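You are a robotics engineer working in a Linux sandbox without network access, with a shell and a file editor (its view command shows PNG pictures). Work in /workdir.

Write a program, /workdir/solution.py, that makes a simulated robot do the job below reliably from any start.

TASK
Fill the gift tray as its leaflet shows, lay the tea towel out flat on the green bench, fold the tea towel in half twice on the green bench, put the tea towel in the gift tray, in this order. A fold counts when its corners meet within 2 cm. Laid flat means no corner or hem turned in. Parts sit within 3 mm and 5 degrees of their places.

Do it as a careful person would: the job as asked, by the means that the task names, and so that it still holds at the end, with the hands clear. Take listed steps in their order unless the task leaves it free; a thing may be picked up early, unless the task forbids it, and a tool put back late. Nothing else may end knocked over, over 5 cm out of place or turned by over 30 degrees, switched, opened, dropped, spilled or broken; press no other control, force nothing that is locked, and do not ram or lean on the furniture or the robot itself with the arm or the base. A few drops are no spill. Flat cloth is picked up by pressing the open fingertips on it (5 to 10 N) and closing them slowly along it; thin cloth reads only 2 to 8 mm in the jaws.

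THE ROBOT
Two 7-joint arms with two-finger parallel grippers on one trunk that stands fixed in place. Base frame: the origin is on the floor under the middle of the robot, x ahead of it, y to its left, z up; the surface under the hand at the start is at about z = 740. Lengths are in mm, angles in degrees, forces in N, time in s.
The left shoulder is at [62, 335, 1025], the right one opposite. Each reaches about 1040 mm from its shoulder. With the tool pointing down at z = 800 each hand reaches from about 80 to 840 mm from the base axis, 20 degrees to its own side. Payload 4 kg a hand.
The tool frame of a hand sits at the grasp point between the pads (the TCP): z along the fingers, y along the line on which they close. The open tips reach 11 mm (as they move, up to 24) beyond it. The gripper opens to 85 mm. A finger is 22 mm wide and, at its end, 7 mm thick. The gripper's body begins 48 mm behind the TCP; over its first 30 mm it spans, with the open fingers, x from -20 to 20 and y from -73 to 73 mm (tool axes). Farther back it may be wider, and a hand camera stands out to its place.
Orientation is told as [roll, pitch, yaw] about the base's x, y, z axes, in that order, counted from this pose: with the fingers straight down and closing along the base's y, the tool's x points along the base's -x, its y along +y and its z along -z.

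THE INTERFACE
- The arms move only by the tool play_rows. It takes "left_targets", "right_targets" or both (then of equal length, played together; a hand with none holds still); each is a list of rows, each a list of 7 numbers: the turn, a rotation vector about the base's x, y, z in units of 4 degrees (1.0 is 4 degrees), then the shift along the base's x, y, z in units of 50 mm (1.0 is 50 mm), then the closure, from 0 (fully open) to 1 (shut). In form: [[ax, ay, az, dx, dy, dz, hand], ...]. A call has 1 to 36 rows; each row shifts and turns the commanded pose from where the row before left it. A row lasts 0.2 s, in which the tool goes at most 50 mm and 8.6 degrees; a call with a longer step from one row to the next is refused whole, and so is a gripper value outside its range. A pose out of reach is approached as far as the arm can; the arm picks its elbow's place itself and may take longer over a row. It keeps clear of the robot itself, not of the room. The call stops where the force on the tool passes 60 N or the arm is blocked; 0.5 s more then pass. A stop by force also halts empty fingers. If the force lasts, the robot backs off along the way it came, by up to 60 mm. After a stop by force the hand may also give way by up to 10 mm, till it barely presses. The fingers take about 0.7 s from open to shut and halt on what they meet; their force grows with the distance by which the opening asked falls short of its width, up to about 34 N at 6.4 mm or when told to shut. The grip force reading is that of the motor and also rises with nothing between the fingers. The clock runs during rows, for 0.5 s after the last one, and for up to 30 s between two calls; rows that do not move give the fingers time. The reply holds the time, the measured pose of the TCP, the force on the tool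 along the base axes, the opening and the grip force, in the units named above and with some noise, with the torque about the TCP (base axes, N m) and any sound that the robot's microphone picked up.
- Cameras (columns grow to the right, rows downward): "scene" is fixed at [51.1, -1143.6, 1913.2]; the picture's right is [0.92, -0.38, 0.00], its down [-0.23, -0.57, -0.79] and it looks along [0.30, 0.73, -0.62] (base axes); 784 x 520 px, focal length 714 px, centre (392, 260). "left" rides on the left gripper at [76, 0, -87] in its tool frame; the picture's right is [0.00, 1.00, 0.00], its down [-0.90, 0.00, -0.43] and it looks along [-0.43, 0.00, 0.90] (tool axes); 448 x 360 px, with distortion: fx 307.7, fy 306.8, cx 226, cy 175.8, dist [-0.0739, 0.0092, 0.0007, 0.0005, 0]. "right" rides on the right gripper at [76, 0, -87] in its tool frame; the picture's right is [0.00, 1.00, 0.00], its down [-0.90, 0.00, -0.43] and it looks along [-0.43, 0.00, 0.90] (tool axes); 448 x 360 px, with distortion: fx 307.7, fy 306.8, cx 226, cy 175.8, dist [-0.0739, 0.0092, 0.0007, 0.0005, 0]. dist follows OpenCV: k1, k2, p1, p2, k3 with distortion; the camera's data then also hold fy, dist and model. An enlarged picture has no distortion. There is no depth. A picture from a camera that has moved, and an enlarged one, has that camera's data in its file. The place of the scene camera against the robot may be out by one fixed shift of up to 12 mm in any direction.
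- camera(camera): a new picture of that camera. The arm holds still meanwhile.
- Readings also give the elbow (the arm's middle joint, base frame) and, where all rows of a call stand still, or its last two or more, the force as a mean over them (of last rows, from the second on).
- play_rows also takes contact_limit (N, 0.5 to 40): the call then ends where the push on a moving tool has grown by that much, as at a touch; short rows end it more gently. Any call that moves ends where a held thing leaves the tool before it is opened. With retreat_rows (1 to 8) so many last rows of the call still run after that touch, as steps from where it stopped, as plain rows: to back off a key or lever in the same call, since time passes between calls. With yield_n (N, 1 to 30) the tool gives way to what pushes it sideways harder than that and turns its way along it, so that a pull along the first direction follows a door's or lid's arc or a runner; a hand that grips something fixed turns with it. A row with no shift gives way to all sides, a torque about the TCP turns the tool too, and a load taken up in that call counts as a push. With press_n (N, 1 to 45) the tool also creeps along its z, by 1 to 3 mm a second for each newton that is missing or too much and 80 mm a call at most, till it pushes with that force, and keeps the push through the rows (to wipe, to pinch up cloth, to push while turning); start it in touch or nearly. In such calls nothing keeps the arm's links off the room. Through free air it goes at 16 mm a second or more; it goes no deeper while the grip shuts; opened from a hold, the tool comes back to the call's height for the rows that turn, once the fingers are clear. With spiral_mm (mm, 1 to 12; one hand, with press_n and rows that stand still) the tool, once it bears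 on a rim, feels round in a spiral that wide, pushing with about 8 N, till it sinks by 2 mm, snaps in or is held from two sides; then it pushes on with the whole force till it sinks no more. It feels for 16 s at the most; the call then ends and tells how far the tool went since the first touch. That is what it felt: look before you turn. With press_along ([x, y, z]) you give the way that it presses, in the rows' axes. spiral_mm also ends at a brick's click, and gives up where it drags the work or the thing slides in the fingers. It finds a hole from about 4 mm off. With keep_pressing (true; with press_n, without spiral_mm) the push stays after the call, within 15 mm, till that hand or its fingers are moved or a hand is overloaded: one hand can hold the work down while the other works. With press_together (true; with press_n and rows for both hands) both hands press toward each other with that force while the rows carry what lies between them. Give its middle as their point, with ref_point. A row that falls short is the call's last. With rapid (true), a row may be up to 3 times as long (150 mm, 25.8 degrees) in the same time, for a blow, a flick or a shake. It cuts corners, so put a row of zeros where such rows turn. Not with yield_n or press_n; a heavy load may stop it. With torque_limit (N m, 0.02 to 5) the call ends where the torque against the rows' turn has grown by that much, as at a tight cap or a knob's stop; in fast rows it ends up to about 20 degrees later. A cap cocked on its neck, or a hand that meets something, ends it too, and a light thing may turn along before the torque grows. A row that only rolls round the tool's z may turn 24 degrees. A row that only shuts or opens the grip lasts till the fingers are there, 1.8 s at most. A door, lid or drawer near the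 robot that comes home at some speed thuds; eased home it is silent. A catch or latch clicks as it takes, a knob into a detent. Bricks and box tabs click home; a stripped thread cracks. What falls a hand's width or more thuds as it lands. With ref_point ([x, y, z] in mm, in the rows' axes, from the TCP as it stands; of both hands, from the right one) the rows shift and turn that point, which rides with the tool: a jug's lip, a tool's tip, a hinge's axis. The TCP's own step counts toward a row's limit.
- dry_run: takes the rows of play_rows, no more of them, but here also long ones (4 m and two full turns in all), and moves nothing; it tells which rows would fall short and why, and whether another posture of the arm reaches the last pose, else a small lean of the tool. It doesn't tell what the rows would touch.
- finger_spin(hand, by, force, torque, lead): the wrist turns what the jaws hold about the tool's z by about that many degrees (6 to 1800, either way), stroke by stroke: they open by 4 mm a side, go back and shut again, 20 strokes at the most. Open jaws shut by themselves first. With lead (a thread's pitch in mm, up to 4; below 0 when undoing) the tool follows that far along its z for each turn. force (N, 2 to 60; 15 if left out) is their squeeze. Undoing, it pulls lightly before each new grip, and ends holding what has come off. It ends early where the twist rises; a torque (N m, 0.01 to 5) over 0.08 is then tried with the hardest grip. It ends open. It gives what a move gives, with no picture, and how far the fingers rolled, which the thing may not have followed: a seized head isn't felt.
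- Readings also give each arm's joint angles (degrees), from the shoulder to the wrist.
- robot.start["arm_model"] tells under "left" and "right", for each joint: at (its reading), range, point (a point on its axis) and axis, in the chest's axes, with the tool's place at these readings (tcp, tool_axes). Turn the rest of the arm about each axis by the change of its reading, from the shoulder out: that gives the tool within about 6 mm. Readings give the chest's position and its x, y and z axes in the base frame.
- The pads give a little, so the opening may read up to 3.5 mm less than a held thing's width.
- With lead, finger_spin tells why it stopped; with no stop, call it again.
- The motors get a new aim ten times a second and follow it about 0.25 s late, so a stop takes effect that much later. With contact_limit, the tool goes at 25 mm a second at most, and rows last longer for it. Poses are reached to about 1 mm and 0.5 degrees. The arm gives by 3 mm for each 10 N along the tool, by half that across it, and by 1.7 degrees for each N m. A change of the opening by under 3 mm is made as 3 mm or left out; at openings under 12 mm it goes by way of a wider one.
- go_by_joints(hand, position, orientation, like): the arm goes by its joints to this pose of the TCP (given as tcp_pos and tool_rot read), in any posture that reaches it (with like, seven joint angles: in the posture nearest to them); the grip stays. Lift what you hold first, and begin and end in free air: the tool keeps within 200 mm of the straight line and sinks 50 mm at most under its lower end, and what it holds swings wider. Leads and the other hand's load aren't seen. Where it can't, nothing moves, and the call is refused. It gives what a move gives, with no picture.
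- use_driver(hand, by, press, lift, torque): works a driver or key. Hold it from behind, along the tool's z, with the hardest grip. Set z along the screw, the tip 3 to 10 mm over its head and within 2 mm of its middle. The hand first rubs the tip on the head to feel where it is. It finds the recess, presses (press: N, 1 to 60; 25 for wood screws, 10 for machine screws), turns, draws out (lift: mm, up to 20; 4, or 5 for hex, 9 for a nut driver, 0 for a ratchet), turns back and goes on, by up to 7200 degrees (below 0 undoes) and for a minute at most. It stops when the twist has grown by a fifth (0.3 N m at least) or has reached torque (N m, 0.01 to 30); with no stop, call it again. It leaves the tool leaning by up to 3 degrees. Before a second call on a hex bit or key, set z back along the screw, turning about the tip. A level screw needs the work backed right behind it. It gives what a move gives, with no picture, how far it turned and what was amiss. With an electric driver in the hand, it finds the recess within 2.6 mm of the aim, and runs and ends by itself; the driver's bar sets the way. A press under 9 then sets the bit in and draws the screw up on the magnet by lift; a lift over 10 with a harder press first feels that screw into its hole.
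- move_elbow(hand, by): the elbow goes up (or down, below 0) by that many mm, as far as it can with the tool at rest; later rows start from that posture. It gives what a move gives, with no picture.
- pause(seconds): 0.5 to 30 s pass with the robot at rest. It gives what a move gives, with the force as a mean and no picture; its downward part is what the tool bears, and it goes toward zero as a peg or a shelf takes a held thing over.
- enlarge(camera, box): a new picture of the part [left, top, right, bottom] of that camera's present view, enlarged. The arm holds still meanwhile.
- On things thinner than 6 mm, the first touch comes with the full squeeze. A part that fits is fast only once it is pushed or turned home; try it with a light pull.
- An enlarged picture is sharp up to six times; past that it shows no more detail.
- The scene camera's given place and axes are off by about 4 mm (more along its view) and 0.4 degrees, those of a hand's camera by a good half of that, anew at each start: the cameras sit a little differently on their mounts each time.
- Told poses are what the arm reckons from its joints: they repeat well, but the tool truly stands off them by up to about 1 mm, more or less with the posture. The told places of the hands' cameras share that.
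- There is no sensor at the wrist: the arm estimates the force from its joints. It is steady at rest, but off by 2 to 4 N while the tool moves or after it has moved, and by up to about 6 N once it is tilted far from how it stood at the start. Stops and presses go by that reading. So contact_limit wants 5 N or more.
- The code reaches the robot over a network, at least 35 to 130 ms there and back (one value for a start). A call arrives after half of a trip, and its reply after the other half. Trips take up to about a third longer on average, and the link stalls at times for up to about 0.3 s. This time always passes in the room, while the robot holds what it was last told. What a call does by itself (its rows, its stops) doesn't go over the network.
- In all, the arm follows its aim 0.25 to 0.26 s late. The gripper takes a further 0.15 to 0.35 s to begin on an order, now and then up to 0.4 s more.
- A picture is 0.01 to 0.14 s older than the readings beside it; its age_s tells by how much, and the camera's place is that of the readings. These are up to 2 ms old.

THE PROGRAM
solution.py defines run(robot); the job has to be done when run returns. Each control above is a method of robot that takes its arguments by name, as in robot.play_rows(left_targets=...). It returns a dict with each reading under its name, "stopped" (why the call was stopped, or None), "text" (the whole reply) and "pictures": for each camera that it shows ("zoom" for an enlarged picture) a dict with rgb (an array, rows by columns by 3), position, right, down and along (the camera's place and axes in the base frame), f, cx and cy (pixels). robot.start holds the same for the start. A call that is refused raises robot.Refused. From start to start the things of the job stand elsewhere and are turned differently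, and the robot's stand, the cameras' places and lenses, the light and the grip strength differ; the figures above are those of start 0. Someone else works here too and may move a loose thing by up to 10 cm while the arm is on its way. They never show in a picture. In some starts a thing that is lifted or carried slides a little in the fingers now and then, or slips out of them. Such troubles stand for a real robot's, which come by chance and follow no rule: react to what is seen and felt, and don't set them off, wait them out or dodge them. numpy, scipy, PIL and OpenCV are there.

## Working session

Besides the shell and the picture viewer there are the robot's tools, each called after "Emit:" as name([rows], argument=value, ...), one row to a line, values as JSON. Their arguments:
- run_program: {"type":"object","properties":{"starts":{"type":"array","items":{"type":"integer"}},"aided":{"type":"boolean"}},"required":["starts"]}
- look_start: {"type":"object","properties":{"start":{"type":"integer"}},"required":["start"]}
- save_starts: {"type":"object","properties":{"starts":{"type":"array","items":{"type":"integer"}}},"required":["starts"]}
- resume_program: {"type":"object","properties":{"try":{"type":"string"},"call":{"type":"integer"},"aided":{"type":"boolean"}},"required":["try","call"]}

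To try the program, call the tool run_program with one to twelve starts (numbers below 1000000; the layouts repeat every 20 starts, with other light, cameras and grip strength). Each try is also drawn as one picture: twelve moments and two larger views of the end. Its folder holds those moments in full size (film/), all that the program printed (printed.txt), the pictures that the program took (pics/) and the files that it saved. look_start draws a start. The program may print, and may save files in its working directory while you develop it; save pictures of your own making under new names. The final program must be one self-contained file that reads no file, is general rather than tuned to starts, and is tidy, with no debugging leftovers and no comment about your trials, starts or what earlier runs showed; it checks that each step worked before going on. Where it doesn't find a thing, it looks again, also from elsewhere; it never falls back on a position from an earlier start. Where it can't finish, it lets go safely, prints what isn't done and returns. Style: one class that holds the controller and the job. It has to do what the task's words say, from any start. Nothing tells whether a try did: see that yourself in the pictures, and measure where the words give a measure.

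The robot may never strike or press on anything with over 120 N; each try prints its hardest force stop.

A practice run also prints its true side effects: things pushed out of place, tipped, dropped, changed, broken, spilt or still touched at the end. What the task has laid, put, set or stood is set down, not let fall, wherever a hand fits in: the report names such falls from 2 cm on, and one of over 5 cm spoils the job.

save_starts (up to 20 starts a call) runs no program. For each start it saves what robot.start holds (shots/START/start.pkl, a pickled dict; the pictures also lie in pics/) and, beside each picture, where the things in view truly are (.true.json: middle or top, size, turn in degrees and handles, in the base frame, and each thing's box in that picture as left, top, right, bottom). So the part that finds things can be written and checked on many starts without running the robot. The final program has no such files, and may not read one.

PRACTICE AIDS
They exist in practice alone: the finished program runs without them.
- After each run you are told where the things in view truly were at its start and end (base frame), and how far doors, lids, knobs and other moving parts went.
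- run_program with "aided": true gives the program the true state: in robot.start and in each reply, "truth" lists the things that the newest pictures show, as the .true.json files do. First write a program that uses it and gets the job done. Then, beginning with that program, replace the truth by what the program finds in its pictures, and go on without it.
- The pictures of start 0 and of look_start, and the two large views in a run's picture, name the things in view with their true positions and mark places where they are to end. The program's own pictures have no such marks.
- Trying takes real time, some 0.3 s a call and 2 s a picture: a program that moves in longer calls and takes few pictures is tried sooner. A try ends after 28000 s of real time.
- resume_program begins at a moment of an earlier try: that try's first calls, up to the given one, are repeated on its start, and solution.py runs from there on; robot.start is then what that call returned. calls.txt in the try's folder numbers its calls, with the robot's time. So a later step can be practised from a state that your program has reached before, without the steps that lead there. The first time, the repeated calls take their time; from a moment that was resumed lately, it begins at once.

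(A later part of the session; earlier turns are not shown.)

```bash
cd /workdir; cat dev/10_head.py dev/20_arms.py dev/dbg.py; cat exp/all.py; cat tools/seq.py tools/r.sh
```

```text
"""Fill the gift tray, then spread the tea towel, fold it twice and lay it in the tray.

Lengths are in mm and angles in degrees, in the robot's base frame. A hand's attitude is
(yaw, tilt, lean): a turn about the vertical, about the line on which the fingers close and
across that line. All seeing is done with the cameras on the hands.
"""
import contextlib
import itertools
from collections import namedtuple

import cv2
import numpy as np
from scipy import ndimage, optimize
from scipy.spatial.transform import Rotation

JOBS = ("fill the gift tray", "lay the tea towel out flat", "fold the tea towel twice", "put the tea towel in the tray")

BENCH = 740.0
HANDS = ("left", "right")
SIDE = {"left": 1.0, "right": -1.0}
SHOULDER = {"left": np.array([62.0, 335.0, 1025.0]), "right": np.array([62.0, -335.0, 1025.0])}
CAMERA = np.array([76.0, 0.0, -87.0])  # in the tool frame
CAMERA_PITCH = 25.5
WRIST = 309.0  # from the TCP back to the wrist's bend
FULL_OPENING = 85.0
TIP_FRONT = 8.7  # where the camera sees the fingertips' rounded front edge, along the tool's x
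HOME = {  # position, attitude and joint angles
    "left": ((450.0, 240.0, 1110.0), (90.0, 0.0, 0.0), (22.0, 11.0, 12.0, 84.0, -2.0, 85.0, 77.0)),
    "right": ((470.0, -170.0, 1110.0), (-90.0, 0.0, 0.0), (24.0, 16.0, 0.0, 78.0, 0.0, 86.0, 66.0)),
}
DOWN = np.diag([-1.0, 1.0, -1.0])
UP = np.array([0.0, 0.0, 1.0])
AHEAD = np.array([1.0, 0.0])
PRESS = {"press_n": 8, "press_along": [0.0, 0.0, -1.0]}

# The map of the bench: cell [i, j] lies at MAP_ORIGIN + CELL * (i, j).
MAP_ORIGIN, MAP_SHAPE, CELL = np.array([140.0, -720.0]), (430, 690), 2.0

# A tint is (log red/green, log blue/green) less that of the bench.
WOOD = (0.38, -0.08)

# rings: (radius, depth under the top) of the edges seen from above; grip: how far the
# fingertips come down the side; spot: radius and depth of the patch that has the tint.
Part = namedtuple("Part", "radius height grip rings tint spot")
PARTS = {
    "tin": Part(25.0, 42.0, 19.0, ((25.0, 0.0),), (0.26, 0.10), (22.0, 3.0)),
    "lid": Part(28.5, 12.0, 9.0, ((28.0, 0.3),), (0.50, -0.30), (26.0, 0.0)),
    "jar": Part(17.0, 58.0, 24.0, ((17.0, 0.3), (14.5, 0.3)), (0.85, 0.14), (9.0, 12.0)),
    "cork": Part(16.5, 22.0, 9.0, ((16.2, 0.3), (16.5, 11.0)), (0.45, -0.12), (14.0, 3.0)),
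    "votive": Part(20.0, 40.0, 21.0, ((20.0, 0.0),), (0.46, -0.82), (18.0, 10.0)),
}

# The tray's first axis points from its middle to the insert with the wells.
TRAY_HALF, TRAY_HEIGHT, TRAY_FLOOR, INSERT_TOP, INSERT_EDGE = 140.0, 30.0, 4.0, 22.0, 60.0
WELLS = {"tin": ((97.0, 81.0), 26.3), "jar": ((97.0, -4.5), 17.7), "votive": ((97.0, -85.0), 21.2)}
CHAMFER = 1.6
COMPARTMENT = (-38.0, 0.0), (188.0, 264.0)  # the free room beside the insert: middle and size

# The leaflet's steps: a part, the well it goes to, and for a closure the part that it is pressed on.
STEPS = (("tin", "tin", None), ("lid", "tin", "tin"), ("jar", "jar", None), ("cork", "jar", "jar"), ("votive", "votive", None))
SEAT = {"tin": 8.0, "lid": 41.0, "jar": 8.0, "cork": 56.0, "votive": 8.0}  # each part's foot over the bench when it is home

LENGTH, WIDTH = 434.0, 290.0  # the towel
DIAGONAL_TRAIL = 305.0  # a towel that is dragged by a corner trails at least this far behind the hand
# The towel's outline after 0, 1 and 2 folds: its least and its greatest size across and along x, and how blunt a corner may be.
OUTLINES = (((423.0, 280.0), (446.0, 301.0), 11.0), ((281.0, 204.0), (308.0, 230.0), 15.0), ((125.0, 200.0), (165.0, 238.0), 26.0))
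INSET = 24.0  # how far from a corner the towel is held
LAYER = 2.0  # the cloth's thickness

# corners: near left, far left, far right, near right; left and ahead: the ways that its sides run.
Shape = namedtuple("Shape", "mask points stripes corners left ahead")
# A pinch this far in from a corner; the fingers stand this wide open and close along across. With no depth, the
# corner's tip lies between them. Else one finger starts on the bench and the other this deep in from a hem.
# The hand rolls so much toward the cloth, and has its camera outward (1) or inward (-1) if there is room.
Grip = namedtuple("Grip", "corner outward inset across width depth roll camera", defaults=(0.0, 0.0, 1.0))


class Failed(Exception):
    """A step that could not be done."""


class GiftTrayJob:
    def __init__(self, robot):
        self.robot = robot
        self.state = robot.start
        self.closure = {hand: 0.0 for hand in HANDS}
        self.mount_error = {hand: np.zeros(3) for hand in HANDS}
        self.bench_tint = {}
        self.grid = MAP_ORIGIN + CELL * np.stack(np.indices(MAP_SHAPE), -1)
        self.places = {}
        self.placed = []
        self.load = np.zeros((0, 3))
        self.clicked = False
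        self.tray = None
        self.heights = None
        self.heap = None
        self.front = None
        self.back = None
        self.zone = None
        self.spot = None
        self.steps = []
        self.done = []

    # ------------------------------------------------------------------ moving

    def call(self, control, **arguments):
        reply = getattr(self.robot, control)(**arguments)
        if "left_tcp_pos" in reply:
            self.state = reply
            self.clicked |= any(word in str(reply.get("heard", "")) for word in ("snap", "click"))
        return reply

    def position(self, hand):
        return np.array(self.state[hand + "_tcp_pos"], float)

    def axes(self, hand):
        return Rotation.from_euler("xyz", self.state[hand + "_tool_rot"], degrees=True).as_matrix() @ DOWN

    def attitude(self, hand):
        return np.array(self.state[hand + "_tool_rot"][::-1], float)

    def opening(self, hand):
        return self.state[hand + "_opening"]

    @staticmethod
    def axes_of(attitude):
        return Rotation.from_euler("xyz", np.asarray(attitude, float)[..., ::-1], degrees=True).as_matrix() @ DOWN

    @staticmethod
    def wrap(angle):
        return (angle + 180.0) % 360.0 - 180.0

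    @staticmethod
    def heading(vector):
        return np.degrees(np.arctan2(vector[1], vector[0]))

    @staticmethod
    def direction(angle):
        return np.array([np.cos(np.radians(angle)), np.sin(np.radians(angle))])

    @staticmethod
    def unit(vector):
        return np.asarray(vector, float) / max(np.linalg.norm(vector), 1e-9)

    @staticmethod
    def leftward(vector):
        return np.array([-vector[1], vector[0]], float)

    @staticmethod
    def at(point, height):
        return np.array([point[0], point[1], height], float)

    @staticmethod
    def other(hand):
        return "right" if hand == "left" else "left"

    def tip(self, hand):
        """Where the shut fingertips are."""
        return self.position(hand) + self.tip_length(0.0) * self.axes(hand)[:, 2]

    def pose(self, tip, attitude, opening=0.0):
        """The pose that has the middle between the fingertips at this point."""
        return np.asarray(tip, float) - self.tip_length(opening) * self.axes_of(attitude)[:, 2], np.asarray(attitude, float)

    def leaning(self, yaw, lean):
        """The attitude of a hand whose wrist leans from over the fingertips; lean is a level vector as long as the angle."""
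        turn = Rotation.from_rotvec(self.at(self.leftward(lean), 0.0), degrees=True)
        return (turn * Rotation.from_euler("z", yaw, degrees=True)).as_euler("xyz", degrees=True)[::-1]

    def upright(self, hand):
        """A hand's attitude as the yaw and the lean that leaning takes."""
        axes = self.axes(hand)
        lean = -self.unit(axes[:2, 2]) * np.degrees(np.arccos(min(-axes[2, 2], 1.0)))
        return self.heading(-(self.axes_of(self.leaning(0.0, -lean)) @ DOWN @ axes)[:, 0]), lean

    def free_yaw(self, hand, position, yaw):
        """The yaw counted from the middle of the range that the last joint has at this place."""
        middle = self.heading(position[:2] - SHOULDER[hand][:2]) + (192.0 if hand == "left" else -192.0)
        return self.wrap(yaw - middle)

    def yaw_change(self, hand, position, yaw):
        """The turn that leads to this yaw at this place and keeps the last joint in its range."""
        here, now = self.position(hand), self.attitude(hand)[0]
        swing = self.wrap(self.heading(position[:2] - SHOULDER[hand][:2]) - self.heading(here[:2] - SHOULDER[hand][:2]))
        joint = self.state[hand + "_joint angles"][6] * (-1.0 if hand == "left" else 1.0)
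        turns = self.wrap(yaw - now) + np.array([0.0, -360.0, 360.0])
        return turns[np.argmin(np.maximum(np.abs(joint + turns - swing), 160.0) + 0.01 * np.abs(turns))]

    def reaches(self, hand, position, attitude):
        """Whether the arm has this pose well within its range."""
        wrist = position - WRIST * self.axes_of(attitude)[:, 2] - SHOULDER[hand]
        return 258.0 < np.linalg.norm(wrist) < 715.0 and abs(self.free_yaw(hand, position, attitude[0])) < 145.0

    def play(self, paths, still=0, **options):
        """Takes each hand through its list of (position, attitude) poses, one pose a row."""
        rows = {}
        for hand, path in paths.items():
            position, axes, rows[hand] = self.position(hand), self.axes(hand), []
            for target, attitude in path:
                turned = self.axes_of(attitude)
                turn = np.degrees(Rotation.from_matrix(turned @ axes.T).as_rotvec())
                rows[hand].append([*(turn / 4.0), *((target - position) / 50.0), self.closure[hand]])
                position, axes = target, turned
            rows[hand] += [[0.0] * 6 + [self.closure[hand]]] * still
        return self.play_rows(rows, **options)

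    def play_rows(self, rows, **options):
        count = len(next(iter(rows.values())))
        size = int(np.ceil(count / np.ceil(count / 36)))
        for first in range(0, count, size):
            targets = {hand + "_targets": np.array(part[first:first + size], float).tolist() for hand, part in rows.items()}
            reply = self.call("play_rows", **targets, **options)
            if reply["stopped"]:
                break
        return reply

    def move(self, goals, step=45.0, still=0, **options):
        """Moves the hands together on straight lines; a goal is (position, attitude), None keeps either."""
        spans, count = {}, 1
        for hand, (position, attitude) in goals.items():
            here, now = self.position(hand), self.attitude(hand)
            position = here if position is None else np.asarray(position, float)
            turn = np.zeros(3)
            if attitude is not None:
                turn = np.array([self.yaw_change(hand, position, attitude[0]), *(np.array(attitude[1:]) - now[1:])])
            spans[hand] = here, position - here, now, turn
            sweep = np.hypot(abs(turn[0]) + 0.5 * abs(turn[2]), np.abs(turn[1:]).sum())
            count = max(count, int(np.ceil(max(np.linalg.norm(position - here) / step, sweep / 8.0))))
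        parts = np.arange(1, count + 1) / count
        paths = {hand: [(here + part * shift, now + part * turn) for part in parts] for hand, (here, shift, now, turn) in spans.items()}
        return self.play(paths, still, **options)

    def go(self, hand, position=None, attitude=None, **options):
        return self.move({hand: (position, attitude)}, **options)

    def shift(self, hand, by, **options):
        return self.go(hand, self.position(hand) + by, **options)

    def settle(self, *hands):
        return self.play({hand: [] for hand in hands}, still=2)

    def set_opening(self, hands, width, rows=1):
        """Takes the fingers to this width, in as many rows."""
        target = float(np.clip(1.0 - width / FULL_OPENING, 0.0, 1.0))
        steps = {hand: np.linspace(1.0 - min(self.opening(hand) / FULL_OPENING, 1.0), target, rows + 1)[1:] for hand in hands}
        self.closure.update({hand: target for hand in hands})
        return self.play_rows({hand: [[0.0] * 6 + [value] for value in steps[hand]] for hand in hands})


import json, pickle, time, traceback
np.set_printoptions(precision=1, suppress=True, linewidth=250)
class Dev(GiftTrayJob):
    shots = 2; press = 8; style = 0; creep = 0.4
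    def __init__(self, robot):
        self.f = open('log.txt', 'w'); self.n = 0; self.truth = {}; self.t0 = time.time(); self.k = 0
        super().__init__(robot); self.take(robot.start)
    def take(self, r):
        for o in r.get('truth') or []:
            self.truth[o['name'] + ('_top' if 'top' in o else '')] = o
    def note(self, *a):
        print('#', *a, file=self.f, flush=True)
    def call(self, control, **k):
        self.n += 1
        try: r = super().call(control, **k)
        except Exception as e:
            self.note('REFUSED', control, e); self.n -= 1; raise
        self.take(r)
        if 'left_tcp_pos' in r:
            hs = [h for h in HANDS if h + '_targets' in k or k.get('hand') == h] or HANDS
            o = {a: b for a, b in k.items() if 'targets' not in a}
            s = f"[{self.n} t{r['t']:.0f}] " + ('' if control == 'play_rows' else control + ' ') + (str(o) if o else '')
            for h in hs:
                s += f" {h[0].upper()} p{r[h+'_tcp_pos']} a{[round(v) for v in r[h+'_tool_rot'][::-1]]} F{r[h+'_wrist_force']} o{r[h+'_opening']} g{r[h+'_gripper_force']} j3={r[h+'_joint angles'][2]:.0f} j7={r[h+'_joint angles'][6]:.0f} ey={r[h+'_elbow'][1]:.0f}".replace(', ', ' ')
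            extra = [l for l in r['text'].split('\n') if not l.startswith(('t:', 'left_', 'right_', 'chest', 'left joints', 'right joints'))]
            print(s, ' | '.join(extra), file=self.f, flush=True)
        return r
    def dump(self, name, obj):
        self.k += 1; pickle.dump(obj, open(f'{self.k:03d}_{name}.pkl', 'wb'))
    def show(self, name, im):
        self.k += 1; cv2.imwrite(f'{self.k:03d}_{name}.jpg', np.clip(im, 0, 255).astype(np.uint8)[:, :, ::-1]); self.note('saved', f'{self.k:03d}_{name}')
    def true_towel(self):
        if not self.truth: return None
        t = self.truth.get('tea towel')
        if t: self.note('TRUE towel', np.array(t['own_corners']).astype(int).tolist(), t['lies_open'], t['top_z']); return np.array(t['own_corners'])
def run(robot):
    j = Dev(robot)
    try: experiment(j)
    except Exception: j.note(traceback.format_exc()); print('CRASH', traceback.format_exc()[-300:])
    j.note('real time', round(time.time() - j.t0))
def _debug_rings(self, picture, pts, share, score, args):
    self.dump('ring', ({k: v for k, v in picture.items() if k not in ('tint', 'free')}, args, self.mount_error, dict(self.truth))); self.k -= 1
    im = picture['rgb'].copy()
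    im[picture['free'] < 0.5] //= 2
    for u, v in self.project(picture, pts[::2]):
        cv2.circle(im, (int(round(u)), int(round(v))), 1, (255, 0, 255), -1)
    cv2.putText(im, f'{share:.2f} {score:.2f}', (5, 350), 0, 0.6, (255, 255, 0), 2)
    self.show('ring', im)
Dev.debug_rings = _debug_rings
NAMES = dict(zip(PARTS, ['candle tin', 'tin lid', 'match jar', 'jar cork', 'beeswax votive']))
def _true_part(self, name):
    o = self.truth.get(NAMES[name])
    if o: self.note('TRUE', name, o['centre'], o['foot_top_z'], 'tilt', o['tilt'], 'yaw', o['yaw'])
def _true_tray_frame(self, p):
    o = self.truth.get('gift tray')
    if not o: return None
    a = self.direction(o['yaw']); d = p[:2] - o['centre'][:2]
    return np.array([d @ a, d @ [-a[1], a[0]]])
Dev.true_part = _true_part; Dev.true_tray_frame = _true_tray_frame

def _resume(self):
    for h in HANDS: self.closure[h] = 1.0 if self.opening(h) < 12 else 1 - min(self.opening(h) / 85, 1)
Dev.resume = _resume
def _variant(self):
    import os
    for k in range(40):
        try: os.mkdir(f'/workdir/tmp_v/{k}'); return k
        except FileExistsError: continue
Dev.variant = _variant
def _true_line(self):
    t = self.truth.get('tea towel')
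    if not t: return ''
    c = np.array(t['own_corners']); d = [round(np.linalg.norm(c[a] - c[b])) for a, b in ((0, 1), (3, 2), (0, 3), (1, 2), (0, 2), (1, 3))]
    return f"TRUE {c.astype(int).tolist()} open {t['lies_open']} top {t['top_z']:.0f} d {d}".replace(', ', ',')
Dev.true_line = _true_line
def _rgb(t):
    g = np.exp(t[..., 2] + 5.0); return np.clip(np.dstack([g * np.exp(t[..., 0] - .23), g, g * np.exp(t[..., 1] - .21)]), 0, 255).astype(np.uint8)
def _debug_shape(self, pictures, tints, seen, mask):
    self.dump('shape', ([{k: v for k, v in p.items() if k not in ('tint', 'free')} for p in pictures], dict(self.truth), self.mount_error, self.bench_tint)); self.k -= 1
    im = _rgb(tints) * seen[..., None].astype(np.uint8)
    im[mask & ~ndimage.binary_erosion(mask)] = (0, 0, 255)
    t = self.truth.get('tea towel')
    for c in (t['own_corners'] if t else []):
        i, k = ((np.array(c[:2]) - MAP_ORIGIN) / CELL).round().astype(int); cv2.circle(im, (int(k), int(i)), 3, (255, 255, 0), 1)
    lo = 100 if not mask.any() or self.grid[mask][:, 1].mean() < 150 else 290
    self.show('shape', np.ascontiguousarray(im[10:290, lo:lo + 400][::-1, ::-1])); self.note('R view', self.true_line())
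Dev.debug_shape = _debug_shape
def _debug_corner(self, picture, guess, corner):
    im = picture['rgb'].copy()
    for p, col in ((guess, (0, 0, 255)), (corner, (255, 255, 0))):
        if p is not None: cv2.circle(im, tuple(int(v) for v in self.project(picture, self.at(p, 743.0))), 4, col, 1)
    self.show('corner', im)
    t = self.truth.get('tea towel'); near = None
    if t and corner is not None:
        c = np.array(t['own_corners']); near = (c - self.at(corner, 740))[np.argsort(np.linalg.norm(c[:, :2] - corner, axis=1))[:2]].round().tolist()
    self.note('corner', guess, corner, 'true minus seen', near)
Dev.debug_corner = _debug_corner
def _debug_held(self, what, hands):
    if self.truth:
        if not hands: self.call('camera', camera='left')
        for h in list(hands)[:self.shots if what.split()[0] in ('down','free','packet') or self.steps[-1:] != ['diagonal'] else 0]: self.show(what.split()[0], self.call('camera', camera=h)['pictures'][h]['rgb'])
    self.note('R', what, self.n, [self.opening(h) for h in hands], [self.tip(h).round().astype(int).tolist() for h in hands], self.true_line())
Dev.debug_held = _debug_held
def _refind(self):
    for h in HANDS: self.robot.start.setdefault('pictures', {})[h] = self.call('camera', camera=h)['pictures'][h]
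    self.resume(); self.survey(); self.placed = [s[0] for s in STEPS]; self.done = [JOBS[0]]
    for name, well, _ in STEPS: self.places[name] = self.at(self.tray_point(WELLS[well][0]), BENCH + SEAT[name] + PARTS[name].height)
Dev.refind = _refind
def _quick(self, tag):
    import os
    f = f'/workdir/cache_{tag}.pkl'; keys = 'tray heights heap front bench_tint mount_error places placed done zone spot back'.split()
    if os.path.exists(f):
        d, pics = pickle.load(open(f, 'rb')); self.__dict__.update(d); self.robot.start['pictures'] = pics; self.resume()
    else:
        self.refind(); self.plan_bench(); pickle.dump(({k: getattr(self, k) for k in keys}, {h: self.robot.start['pictures'][h] for h in HANDS}), open(f, 'wb'))
Dev.quick = _quick
def closeup(j, spots, tag):
    goals={}
    for hand,(point,yaw) in spots.items():
        att=np.array([yaw,-9.5,0.0]); lens=j.lens(hand,np.zeros(3),j.axes_of(att))
        goals[hand]=(point-180.0*lens['along']-lens['position'],att); j.closure[hand]=0.0
    j.move({h:(j.at(p,880.0),a) for h,(p,a) in goals.items()}); j.move(goals,still=2)
    for hand,(point,yaw) in spots.items():
        p=j.picture(hand,point,55.0)
        j.dump(tag,({k:v for k,v in p.items() if k not in ('tint','free')},dict(j.truth),j.bench_tint,point)); j.k-=1
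        im=p['rgb'].copy(); t=j.truth.get('tea towel')
        for c in (t['own_corners'] if t else []):
            cv2.circle(im,tuple(int(v) for v in np.clip(j.project(p,np.array(c,float)),-999,999)),2,(255,255,0),1)
        j.show(tag,im)
def experiment(j):
    real=j.view_towel; n=[0]
    class Stop(Exception): pass
    def view():
        n[0]+=1
        if time.time()-j.t0>3000: raise Stop()
        shape=real()
        if j.steps[-1:]==['fold']:
            a,b,c,d=j.squared(shape)
            if np.linalg.norm(a-d)>240 and np.linalg.norm(a-b)<260: closeup(j,{'left':(j.at(a+(14,-14),744),-65.0),'right':(j.at(d+(14,14),744),65.0)},'half')
            elif np.linalg.norm(a-d)<200:
                j.park('right'); closeup(j,{'left':(j.at(a+(14,-14),748),-65.0)},'quarter')
        return shape
    j.view_towel=view
    try: j.run()
    except Stop: pass
    j.note('R END',j.true_line())
#!/usr/bin/env python3
"""seq.py RUN [starts...]: one compact line per towel step"""
import sys,re,glob
run=sys.argv[1]; ds=[f'runs/{run}_start{s}' for s in sys.argv[2:]] or sorted(glob.glob(f'runs/{run}_*'))
for d in ds:
    out=[]; cur=''; last=''; img=''
    for l in open(d+'/log.txt'):
        l=l.strip()
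        if l.startswith('# saved') and 'shape' in l: img=l.split()[2][:3]
        if not l.startswith('# R ') and 'real time' not in l: continue
        w=l[4:]
        if w.startswith('view'):
            m=re.search(r'open (\S+) top (\d+) d (.*)',w); last=f'{img} {m[1]} {m[3]}' if m else img
        elif w.startswith('STATE'):
            out.append(cur); p=w.split(); cur=f'  [{last}] f{p[4]}:'
        elif w.startswith('pinched'): cur+=' P'+re.search(r'\[[^\]]*\]',w)[0].replace(' ','')
        elif w.startswith('tail'): cur+=' t'+w.split()[-1]
        elif w.startswith('stretched'): cur+=' S'+w.split()[1]
        elif w.startswith('way'): cur+=' '+w
        elif w.startswith('again'): cur+=' (again)'
        elif w.startswith('TROUBLE'): cur+=' !'+' '.join(w.split()[-3:])
        elif w.startswith('style'): cur+=w
        elif 'real time' in l: cur+=' '+l[2:]
    out.append(cur+f' END [{last}]'); print(d[5:],'\n'.join(out))
#!/bin/bash
# r.sh RUN START [pattern] [cols] [width] : result lines and a montage of one try
cd /workdir; d=runs/$1_start$2; echo "== $d"
grep -e '^# R ' -e 'left the' -e REFUSED -e 'real time' $d/log.txt | sed -e 's/np.float64//g' -e 's/^\(\[[0-9]* t[0-9]*\]\).*stopped in/\1 STOP/' -e 's/; the commanded.*//' -e 's/^# R //' | cut -c1-190 | uniq
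[ -n "$3" ] && python3 tools/mont.py view/$2.png ${4:-5} ${5:-320} $(ls $d/*.jpg | grep -E "$3")
```

```bash
cd /workdir; diff old/60_b079.py dev/60_towel.py; grep -n "corner\|TROUBLE\|pinched" runs/087_start136/printed.txt | cut -c1-260 | head -70
```

```text
91c91
<         return bool((sides > least).all() and (sides < most).all() and gaps.max() < blunt + slack and 0.96 < filled < 1.05 and min(stripes) > 0.8)
---
>         return bool((sides > np.array(least) - slack).all() and (sides < most).all() and gaps.max() < blunt + slack and 0.96 < filled < 1.05 and min(stripes) > 0.8)
119,120c119,120
<     def find_corner(self, hand, grip, reach=35.0):
<         """The grip with its corner seen anew from close by; on a hem it is where the lines of the two edges meet."""
---
>     def find_corner(self, hand, grip, reach):
>         """The grip with its corner seen anew from close by; on a hem, in line with the edge where the fingers meet it."""
122c122
<         grid = grip.corner + np.stack(np.mgrid[-120:121, -120:121], -1)
---
>         grid = grip.corner + np.stack(np.mgrid[-150:151, -150:151], -1)
124c124
<         mask = self.towel_mask(tints, seen, 1.0, 200.0) & (np.linalg.norm(grid - grip.corner, axis=-1) < reach + 20.0)
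---
>         mask = self.towel_mask(tints, seen, 1.0, 200.0)
126,131c126,132
<         shift = self.extreme(points, grip.outward) if len(points) else np.full(2, np.inf)
<         if grip.depth and len(points):
<             depth, out = points @ grip.across, points @ grip.outward
<             end = out[depth < depth.min() + 32.0].max()
<             shift = end * grip.outward + depth[np.abs(end - out - 30.0) < 20.0].min(initial=99.0) * grip.across
<         self.debug_corner(picture, grip.corner, grip.corner + shift if len(points) else None)  #DBG
---
>         close = points[np.linalg.norm(points, axis=1) < reach + 20.0]
>         shift = self.extreme(close, grip.outward) if len(close) else np.full(2, 999.0)
>         if grip.depth and len(close):
>             end = (close @ grip.outward)[close @ grip.across < (close @ grip.across).min() + 32.0].max()
>             depths = points[np.abs(points @ grip.outward - end + grip.inset + 4.0) < 12.0] @ grip.across
>             shift = end * grip.outward + depths[depths > -reach - 20.0].min(initial=999.0) * grip.across
>         self.debug_corner(picture, grip.corner, grip.corner + shift if len(close) else None)  #DBG
```

```bash
cd /workdir; python3 tools/seq.py 087 136 137 139 147 | cut -c1-220; grep -n "corner \|TROUBLE\|pinched\|saved.*corner" runs/087_start136/log.txt | cut -c1-260 | tail -50
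```

```text
087_start136 
  [032 0.2 [99,175,79,192,242,108]] f-1: P[2.5] t313 P[3.2] S459
  [036 0.59 [272,269,412,414,511,190]] f-1: way 0 near P[2.0,2.0] S380
  [041 0.99 [294,290,432,419,526,506]] fs:
  [044 0.98 [295,293,427,428,526,511]] f0: P[0.0,2.0] !in the fingers
  [049 0.96 [295,288,401,423,519,490]] f-1: way 0 near !for the fingers
  [052 0.96 [295,288,401,423,519,490]] f-1: way 0 near (again) P[2.0,2.8] S380
  [057 0.98 [281,294,436,417,521,507]] fs:
  [060 0.99 [291,294,430,432,522,520]] f0: P[0.0,0.0] !in the fingers
  [065 0.96 [294,281,432,420,515,513]] f-1: way 0 near P[2.0,2.0] S383
  [070 0.99 [290,295,435,426,521,520]] fs:
  [073 1.0 [294,294,433,431,527,519]] f0: P[0.0,0.5] !in the fingers
  [078 0.92 [295,286,356,430,510,463]] f-1: P[2.5] t357 P[2.8] S460
  [082 0.58 [275,268,425,423,515,207]] f-1: way 0 near P[2.0,2.0] S383
  [087 0.99 [288,296,434,424,524,514]] fs:
  [090 1.0 [292,296,431,434,529,517]] f0: P[1.2,2.0] S266
  [105 0.51 [291,295,16,15,283,303]] f1: (again) P[5.2,2.8]
  [120 0.27 [3,26,23,12,13,26]] f-1: P[4.0] !on the bench real time 3047 END [123 0.1 [12,51,27,18,26,38]]
087_start137 
  [032 0.22 [94,195,94,229,281,87]] f-1: P[2.0] t242 P[3.2] t184 (again) P[2.8] t264 P[4.4] t277 P[2.8] S459
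  [042 0.59 [268,145,407,395,491,257]] f-1: way 0 near !towel was moved
  [044 0.59 [268,145,407,395,491,257]] f-1: way 0 near !towel was moved
  [046 0.59 [268,145,407,395,491,257]] f-1: way 0 near P[2.4,2.4] S385
  [051 0.99 [283,297,437,412,527,500]] fs:
  [054 0.99 [287,292,432,425,530,504]] f0: P[2.0,2.4] S265
  [069 0.51 [292,282,13,7,287,287]] f1: P[0.0,0.0] !in the fingers
  [077 0.51 [292,282,13,7,287,287]] f1: P[2.0,4.0]
  [090 0.27 [13,10,4,5,8,15]] f2: P[16.0] real time 3076 END [098 0.23 [131,35,5,113,34,134]]
087_start139 
  [034 0.23 [107,135,178,224,273,186]] f-1: P[2.0] t283 P[3.6] t265 P[2.4] t307 P[2.8] S458
  [042 0.58 [276,207,419,384,503,206]] f-1: way 0 near P[2.0,2.0] S374
  [047 0.97 [284,289,432,398,510,498]] fs:
  [050 0.99 [284,293,428,423,523,506]] f0: P[2.0,2.0] S266
  [065 0.5 [296,285,3,17,283,297]] f1: P[0.0,2.0] !in the fingers
  [072 0.49 [287,258,20,17,274,270]] f1: P[5.2,3.6]
  [085 0.27 [30,12,17,13,18,17]] f2: P[11.6] real time 2359 END [093 0.24 [37,19,21,16,21,30]]
087_start147 
  [034 0.21 [55,228,72,245,280,85]] f-1: P[2.9] t224 P[2.9] t211 P[1.9] t335 P[2.9] S459
  [042 0.61 [273,269,432,421,512,211]] f-1: way 0 near (again) P[3.5,2.4] S381
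  [047 0.99 [296,289,429,424,522,513]] fs:
  [050 0.99 [295,289,429,428,527,511]] f0: P[1.6,1.6] S265
  [065 0.51 [290,284,22,16,285,290]] f1: P[0.0,0.0] !in the fingers
  [072 0.51 [290,284,22,16,285,290]] f1: P[4.8,1.9]
  [085 0.27 [17,14,34,16,19,25]] f2: P[6.1] real time 2350 END [093 0.24 [19,5,26,20,26,23]]
499:# corner [611.9 103.9] [614.2 106.1] true minus seen [[-0.0, -1.0, 1.0], [-294.0, -18.0, 2.0]]
500:# saved 075_corner
501:# corner [321.4  85.9] [320.4  88.5] true minus seen [[-0.0, -1.0, 2.0], [294.0, 16.0, 1.0]]
506:# saved 076_pinched
507:# saved 077_pinched
508:# R pinched 357 [0.0, 0.5] [[602, 87, 741], [338, 72, 741]] TRUE [[334,-333,741],[628,-316,741],[604,88,740],[324,71,741]] open 0.96 top 753 d [294,281,404,405,500,492]
509:# R TROUBLE 357 the towel is not in the fingers
521:# saved 079_corner
522:# corner [552. 134.] [550.5 136.7] true minus seen [[0.0, -1.0, 1.0], [-265.0, -108.0, 1.0]]
527:# R pinched 371 [2.5] [[540, 118, 741]] TRUE [[341,-325,741],[630,-268,741],[552,141,763],[290,102,754]] open 0.93 top 766 d [295,265,430,417,512,503]
538:# saved 081_corner
539:# corner [416. -52.] [415.3 -51.8] true minus seen [[-0.0, 2.0, 5.0], [47.0, -137.0, 1.0]]
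544:# R pinched 384 [2.8] [[410, -77, 741]] TRUE [[415,-52,741],[463,-194,745],[442,-433,1024],[420,-372,769]] open 0.28 top 1024 d [150,263,321,368,475,185]
568:# saved 083_corner
569:# corner [328.  -4.] [320.9  -7.3] true minus seen [[3.0, 4.0, 1.0], [14.0, -203.0, 1.0]]
570:# saved 084_corner
571:# corner [ 570. -290.] [ 555.8 -352.8] true minus seen [[3.0, -1.0, 30.0], [-221.0, 143.0, 1.0]]
576:# saved 085_pinched
577:# saved 086_pinched
578:# R pinched 409 [2.0, 2.0] [[352, -16, 741], [557, -323, 742]] TRUE [[533,163,743],[337,2,741],[567,-351,757],[338,-213,741]] open 0.56 top 764 d [254,268,424,422,515,215]
612:# saved 091_corner
613:# corner [613.7  66.5] [615.1  67.3] true minus seen [[-3.0, -0.0, 12.0], [-295.0, 5.0, 6.0]]
614:# saved 092_corner
615:# corner [321.5  69.6] [319.5  70.8] true minus seen [[1.0, 1.0, 6.0], [293.0, -4.0, 12.0]]
620:# saved 093_pinched
621:# saved 094_pinched
622:# R pinched 445 [1.2, 2.0] [[601, 47, 741], [335, 54, 741]] TRUE [[333,54,758],[609,48,752],[618,-352,741],[322,-349,741]] open 0.96 top 758 d [276,296,404,400,496,490]
633:# saved 095_corner
634:# corner [394. 115.] [366. 124.] true minus seen [[-1.0, 0.0, 3.0], [144.0, -13.0, 132.0]]
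635:# saved 096_corner
636:# corner [ 394. -175.] [ 363. -170.] true minus seen [[0.0, -2.0, 1.0], [146.0, 6.0, 138.0]]
638:# saved 097_corner
639:# corner [366. 124.] [364.2 125.2] true minus seen [[-0.0, -0.0, 3.0], [57.0, -9.0, 62.0]]
640:# saved 098_corner
641:# corner [ 363. -170.] [ 361.7 -170.9] true minus seen [[1.0, -1.0, 1.0], [57.0, 13.0, 69.0]]
672:# saved 108_corner
673:# corner [ 549.3 -140.7] [ 551.7 -140.9] true minus seen [[-216.0, -14.0, 1.0], [-220.0, -2.0, 11.0]]
674:# saved 109_corner
675:# corner [ 336.5 -155.2] [ 330.3 -154.5] true minus seen [[6.0, -0.0, 1.0], [2.0, 12.0, 11.0]]
682:# saved 110_pinched
683:# saved 111_pinched
684:# R pinched 494 [5.2, 2.8] [[527, -102, 742], [342, -109, 742]] TRUE [[339,-112,777],[328,143,752],[320,135,741],[345,-110,741]] open 0.46 top 777 d [256,246,37,16,250,254]
690:# saved 112_corner
691:# corner [533.3 152. ] [529.7 164.3] true minus seen [[-206.0, -17.0, 11.0], [-213.0, -25.0, 1.0]]
692:# saved 113_corner
693:# corner [323.2 148.2] [317.6 150.8] true minus seen [[6.0, -4.0, 11.0], [-1.0, -12.0, 1.0]]
729:# saved 122_corner
730:# corner [526. 182.] [524.7 184.3] true minus seen [[-196.0, -34.0, 19.0], [-206.0, -18.0, 5.0]]
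735:# R pinched 536 [4.0] [[510, 167, 741]] TRUE [[343,181,744],[341,182,742],[336,173,741],[349,163,758]] open 0.23 top 789 d [3,24,24,10,11,26]
743:# R TROUBLE 542 the towel's end does not lie on the bench
```

```bash
cd /workdir; sed -n 490,510p runs/087_start136/log.txt | cut -c1-420; echo; sed -n 608,623p runs/087_start136/log.txt | cut -c1-420; echo; grep -n "R pinched.*\[0.0, 0.0\]" -B14 runs/087_start137/log.txt | cut -c1-420; grep -n "R pinched.*\[0.0, 0.0\]" -B14 runs/087_start147/log.txt | cut -c1-420
```

```text
[344 t488]  L p[568.1 39.0 900.3] a[-33 0 0] F[-0.2 0.2 0.4] o70.5 g0.0 j3=38 j7=-158 ey=102 R p[577.3 -314.0 900.4] a[35 0 0] F[1.2 0.4 -0.7] o70.0 g0.0 j3=18 j7=-136 ey=-282 
[345 t490]  L p[450.0 54.4 1120.2] a[-90 8 0] F[0.7 -0.4 0.1] o85.2 g0.0 j3=30 j7=-118 ey=170 R p[450.0 -325.1 1120.5] a[90 8 0] F[0.6 0.6 0.5] o85.2 g0.0 j3=11 j7=-95 ey=-314 
# saved 073_shape
# R view TRUE [[340,-345,741],[633,-326,741],[614,105,741],[320,88,742]] open 1.0 top 747 d [294,294,433,431,527,519]
# R folded? 0 [429. 291. 432. 289.] gaps [4. 1. 6. 4.] 1.011 [1.0, 0.99, 0.99, 1.0]
# R STATE 347 490 folds 0 ['trouble', 'hem', 'smooth']
[348 t495]  L p[599.0 94.4 970.9] a[-177 0 2] F[-0.1 0.3 0.5] o85.2 g0.0 j3=7 j7=-22 ey=216 R p[335.6 77.5 969.5] a[-176 0 3] F[-1.0 0.0 0.5] o85.2 g0.0 j3=-20 j7=-62 ey=-180 
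[349 t497]  L p[598.3 94.3 871.7] a[-177 0 2] F[0.2 0.1 -0.1] o85.2 g0.0 j3=6 j7=-21 ey=205 R p[336.2 78.0 872.7] a[-176 0 2] F[0.3 0.7 -1.1] o85.2 g0.2 j3=-18 j7=-65 ey=-151 
# saved 074_corner
# corner [611.9 103.9] [614.2 106.1] true minus seen [[-0.0, -1.0, 1.0], [-294.0, -18.0, 2.0]]
# saved 075_corner
# corner [321.4  85.9] [320.4  88.5] true minus seen [[-0.0, -1.0, 2.0], [294.0, 16.0, 1.0]]
[352 t499]  L p[600.8 96.3 797.0] a[-176 0 2] F[0.4 0.4 1.1] o40.5 g0.0 j3=7 j7=-19 ey=192 R p[334.5 81.0 796.7] a[-176 0 3] F[0.4 1.3 2.3] o40.0 g0.0 j3=-16 j7=-67 ey=-117 
[353 t501]  L p[600.9 97.1 767.9] a[-176 0 2] F[0.1 -0.1 1.1] o40.5 g0.0 j3=7 j7=-19 ey=189 R p[335.4 80.1 768.5] a[-176 0 3] F[-1.0 0.8 1.3] o40.0 g0.0 j3=-14 j7=-68 ey=-105 
[354 t502] {'press_n': 8, 'press_along': [0.0, 0.0, -1.0]} L p[600.9 96.6 763.4] a[-176 0 2] F[-2.0 1.3 8.8] o40.5 g0.9 j3=7 j7=-19 ey=187 R p[335.4 81.0 763.2] a[-176 0 2] F[-0.8 -1.0 7.2] o40.0 g0.1 j3=-14 j7=-68 ey=-103 
[355 t504] {'press_n': 8, 'press_along': [0.0, 0.0, -1.0]} L p[602.4 87.7 765.3] a[-176 0 3] F[-1.4 1.3 7.7] o0.0 g22.8 j3=7 j7=-20 ey=184 R p[337.6 72.8 765.1] a[-176 0 2] F[0.5 2.8 8.2] o0.5 g38.4 j3=-14 j7=-67 ey=-109 
# saved 076_pinched
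# saved 077_pinched
# R pinched 357 [0.0, 0.5] [[602, 87, 741], [338, 72, 741]] TRUE [[334,-333,741],[628,-316,741],[604,88,740],[324,71,741]] open 0.96 top 753 d [294,281,404,405,500,492]
# R TROUBLE 357 the towel is not in the fingers
[358 t506]  L p[601.4 87.1 862.7] a[-176 0 3] F[0.0 0.5 0.1] o0.0 g22.9 j3=8 j7=-21 ey=197 R p[336.7 70.2 862.9] a[-176 0 2] F[-0.5 1.9 1.5] o0.5 g37.7 j3=-17 j7=-64 ey=-152 stopped in row 3 (left hand): the held thing left the tool; the commanded pose is now the measured one

# R folded? 0 [429. 292. 431. 288.] gaps [1. 3. 4. 2.] 1.013 [1.0, 1.0, 1.0, 1.0]
# R STATE 435 654 folds 0 ['diagonal', 'hem', 'smooth']
[436 t660]  L p[600.1 58.3 969.7] a[179 0 2] F[0.7 0.3 0.6] o84.8 g0.0 j3=8 j7=-21 ey=194 R p[335.6 60.3 969.5] a[180 0 3] F[-0.3 0.9 0.6] o85.2 g0.0 j3=-45 j7=-77 ey=-219 
[437 t661]  L p[599.1 57.1 872.8] a[179 0 3] F[1.0 0.8 0.6] o84.8 g0.1 j3=8 j7=-20 ey=183 R p[336.1 59.9 872.1] a[180 0 2] F[0.5 1.9 0.2] o85.2 g0.0 j3=-42 j7=-82 ey=-196 
# saved 091_corner
# corner [613.7  66.5] [615.1  67.3] true minus seen [[-3.0, -0.0, 12.0], [-295.0, 5.0, 6.0]]
# saved 092_corner
# corner [321.5  69.6] [319.5  70.8] true minus seen [[1.0, 1.0, 6.0], [293.0, -4.0, 12.0]]
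[440 t664]  L p[601.3 58.1 797.0] a[180 0 3] F[-0.3 1.2 1.1] o40.0 g0.1 j3=7 j7=-19 ey=173 R p[332.6 61.1 797.0] a[179 0 3] F[-0.7 -0.1 2.1] o40.5 g0.1 j3=-37 j7=-87 ey=-164 
[441 t665]  L p[600.8 58.4 766.7] a[179 0 2] F[1.1 0.4 1.5] o40.0 g0.1 j3=6 j7=-18 ey=169 R p[333.4 62.0 767.7] a[179 0 3] F[-0.1 2.2 1.4] o40.5 g0.0 j3=-35 j7=-88 ey=-151 
[442 t666] {'press_n': 8, 'press_along': [0.0, 0.0, -1.0]} L p[600.7 58.0 763.6] a[179 0 2] F[-1.0 1.2 7.2] o40.0 g1.2 j3=6 j7=-19 ey=168 R p[334.0 62.1 763.2] a[179 0 2] F[-0.5 0.8 5.6] o40.5 g0.6 j3=-34 j7=-88 ey=-149 
[443 t669] {'press_n': 8, 'press_along': [0.0, 0.0, -1.0]} L p[601.4 48.5 765.5] a[179 0 2] F[0.5 1.0 8.4] o1.2 g41.2 j3=6 j7=-19 ey=163 R p[334.8 54.6 765.1] a[179 0 2] F[1.1 2.4 8.8] o2.0 g35.3 j3=-34 j7=-88 ey=-154 
# saved 093_pinched
# saved 094_pinched
# R pinched 445 [1.2, 2.0] [[601, 47, 741], [335, 54, 741]] TRUE [[333,54,758],[609,48,752],[618,-352,741],[322,-349,741]] open 0.96 top 758 d [276,296,404,400,496,490]
[446 t671]  L p[594.0 1.7 920.8] a[179 0 0] F[1.1 -0.1 0.7] o1.2 g40.8 j3=9 j7=-27 ey=151 R p[333.3 4.5 920.8] a[179 0 0] F[-0.5 1.0 0.5] o2.0 g35.2 j3=-45 j7=-75 ey=-259 

491-# R folded? 1 [294. 214. 299. 210.] gaps [2. 2. 2. 5.] 1.017 [0.99, 0.99, 1.0, 0.96]
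492-# R STATE 349 570 folds 1 ['hem', 'smooth', 'fold']
493-[350 t578]  L p[498.5 -189.7 893.0] a[-177 10 -2] F[-2.0 2.9 0.0] o84.8 g0.0 j3=31 j7=-47 ey=9 R p[339.9 -199.0 895.1] a[166 -1 -3] F[0.4 -4.0 -1.1] o85.2 g0.0 j3=-53 j7=-58 ey=-389 left hand out of reach, approached as far as the arm can: row 15 (row 15: the arm would meet the other arm; short by 7.0 mm and 2.0 degrees)
494-[351 t578]  L p[501.3 -188.4 888.9] a[-178 11 -2] F[-1.6 8.0 -5.2] o84.8 g0.1 j3=31 j7=-46 ey=11 R p[340.6 -197.9 883.5] a[168 0 -4] F[0.0 -8.9 4.6] o85.2 g0.1 j3=-54 j7=-60 ey=-391 left hand out of reach, approached as far as the arm can: row 1 (row 1: the arm would meet the other arm; short by 16.0 mm and 4.0 degrees)
495-# saved 072_corner
496-# corner [ 533.  -237.4] [ 533.4 -237.1] true minus seen [[-204.0, 32.0, 3.0], [-216.0, 28.0, 1.0]]
497-# saved 073_corner
498-# corner [ 324.6 -212. ] [ 318.  -210.7] true minus seen [[-1.0, 2.0, 1.0], [11.0, 6.0, 3.0]]
499-[354 t580]  L p[502.2 -188.7 882.8] a[-179 11 -2] F[-0.2 9.0 -3.7] o60.0 g0.1 j3=31 j7=-46 ey=10 R p[339.3 -197.1 861.5] a[169 0 -4] F[-0.7 -9.6 5.1] o60.4 g0.1 j3=-50 j7=-63 ey=-386 left hand out of reach, approached as far as the arm can: row 1 (row 1: the arm would meet the other arm; short by 20.0 mm and 2.0 degrees)
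500-[355 t583]  L p[505.8 -201.4 815.7] a[176 12 -1] F[-4.5 18.0 1.5] o60.0 g0.1 j3=2 j7=-53 ey=34 R p[336.7 -200.2 796.7] a[170 -2 -5] F[3.2 -20.3 -2.5] o60.4 g0.1 j3=-38 j7=-71 ey=-368 left hand out of reach, approached as far as the arm can: row 7 (row 7: the arm would meet the other arm; short by 6.0 mm and 0.0 degrees)
501-[356 t584] {'press_n': 8, 'press_along': [0.0, 0.0, -1.0]} L p[505.6 -201.4 804.9] a[175 12 -1] F[-4.6 18.3 1.3] o60.0 g0.0 j3=2 j7=-54 ey=32 R p[336.4 -200.0 785.3] a[170 -2 -5] F[5.0 -19.0 0.0] o60.4 g0.1 j3=-35 j7=-73 ey=-359 
502-[357 t587] {'press_n': 8, 'press_along': [0.0, 0.0, -1.0]} L p[509.0 -177.3 799.1] a[175 12 -2] F[-5.4 18.8 2.1] o0.0 g26.2 j3=2 j7=-53 ey=43 R p[340.0 -176.9 779.4] a[170 -1 -4] F[4.1 -17.7 -1.3] o0.0 g26.8 j3=-33 j7=-76 ey=-336 
503-# saved 074_pinched
504-# saved 075_pinched
505:# R pinched 359 [0.0, 0.0] [[514, -177, 775], [340, -175, 755]] TRUE [[317,-209,741],[348,81,741],[348,76,746],[329,-205,743]] open 0.51 top 754 d [292,282,13,7,287,287]
458-# R folded? 1 [294. 215. 297. 211.] gaps [4. 3. 3. 3.] 1.015 [0.95, 0.97, 0.99, 0.98]
459-# R STATE 328 503 folds 1 ['hem', 'smooth', 'fold']
460-[329 t508]  L p[479.1 -168.2 885.9] a[-166 8 -3] F[0.9 0.7 -1.8] o84.8 g0.0 j3=-2 j7=-72 ey=60 R p[335.6 -201.2 889.6] a[160 -1 -3] F[0.3 2.0 1.7] o85.1 g0.1 j3=-62 j7=-72 ey=-411 left hand out of reach, approached as far as the arm can: row 14 (row 14: the arm would meet the other arm; short by 15.0 mm and 5.0 degrees)
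461-[330 t509]  L p[479.1 -168.3 885.9] a[-166 8 -2] F[-0.1 1.9 -1.4] o84.8 g0.1 j3=-2 j7=-72 ey=60 R p[334.5 -200.5 882.7] a[165 -1 -3] F[1.7 2.5 1.1] o85.1 g0.2 j3=-61 j7=-70 ey=-411 left hand out of reach, approached as far as the arm can: row 1 (row 1: the arm would meet the other arm; short by 19.0 mm and 7.0 degrees)
462-# saved 068_corner
463-# corner [ 529.1 -238.7] [ 525.6 -242.4] true minus seen [[-195.0, 27.0, 13.0], [-213.0, 28.0, 1.0]]
464-# saved 069_corner
465-# corner [ 319.7 -216.2] [ 311.6 -214.9] true minus seen [[1.0, 1.0, 1.0], [19.0, -0.0, 13.0]]
466-[333 t510]  L p[481.0 -171.2 879.8] a[-167 8 -2] F[1.2 -0.3 -0.4] o60.0 g0.0 j3=-2 j7=-70 ey=58 R p[333.7 -200.2 865.2] a[166 -1 -3] F[-0.1 2.4 1.3] o60.5 g0.0 j3=-59 j7=-73 ey=-410 left hand out of reach, approached as far as the arm can: row 1 (row 1: the arm would meet the other arm; short by 15.0 mm and 3.0 degrees)
467-[334 t514]  L p[491.2 -193.3 819.7] a[-177 10 -2] F[-2.5 9.3 -0.6] o60.0 g0.1 j3=30 j7=-47 ey=-4 R p[329.4 -202.6 808.1] a[169 -1 -4] F[2.8 -8.5 1.6] o60.5 g0.1 j3=-47 j7=-79 ey=-393 left hand out of reach, approached as far as the arm can: row 6 (row 6: the arm would meet the other arm; short by 4.0 mm and 1.0 degrees)
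468-[335 t515] {'press_n': 8, 'press_along': [0.0, 0.0, -1.0]} L p[491.9 -193.3 811.4] a[-177 10 -2] F[-1.0 7.7 3.3] o60.0 g0.0 j3=30 j7=-47 ey=-6 R p[329.4 -202.7 800.0] a[169 -1 -4] F[1.8 -5.0 0.9] o60.5 g0.0 j3=-45 j7=-81 ey=-386 
469-[336 t517] {'press_n': 8, 'press_along': [0.0, 0.0, -1.0]} L p[494.8 -169.1 806.6] a[-178 10 -2] F[-2.1 6.3 1.4] o0.0 g29.8 j3=29 j7=-45 ey=2 R p[332.4 -178.0 794.7] a[169 -1 -4] F[0.8 -8.1 1.4] o0.0 g28.4 j3=-43 j7=-85 ey=-364 
470-# saved 070_pinched
471-# saved 071_pinched
472:# R pinched 338 [0.0, 0.0] [[499, -168, 783], [332, -176, 771]] TRUE [[313,-214,741],[339,75,745],[352,68,750],[331,-215,753]] open 0.51 top 759 d [290,284,22,16,285,290]
```

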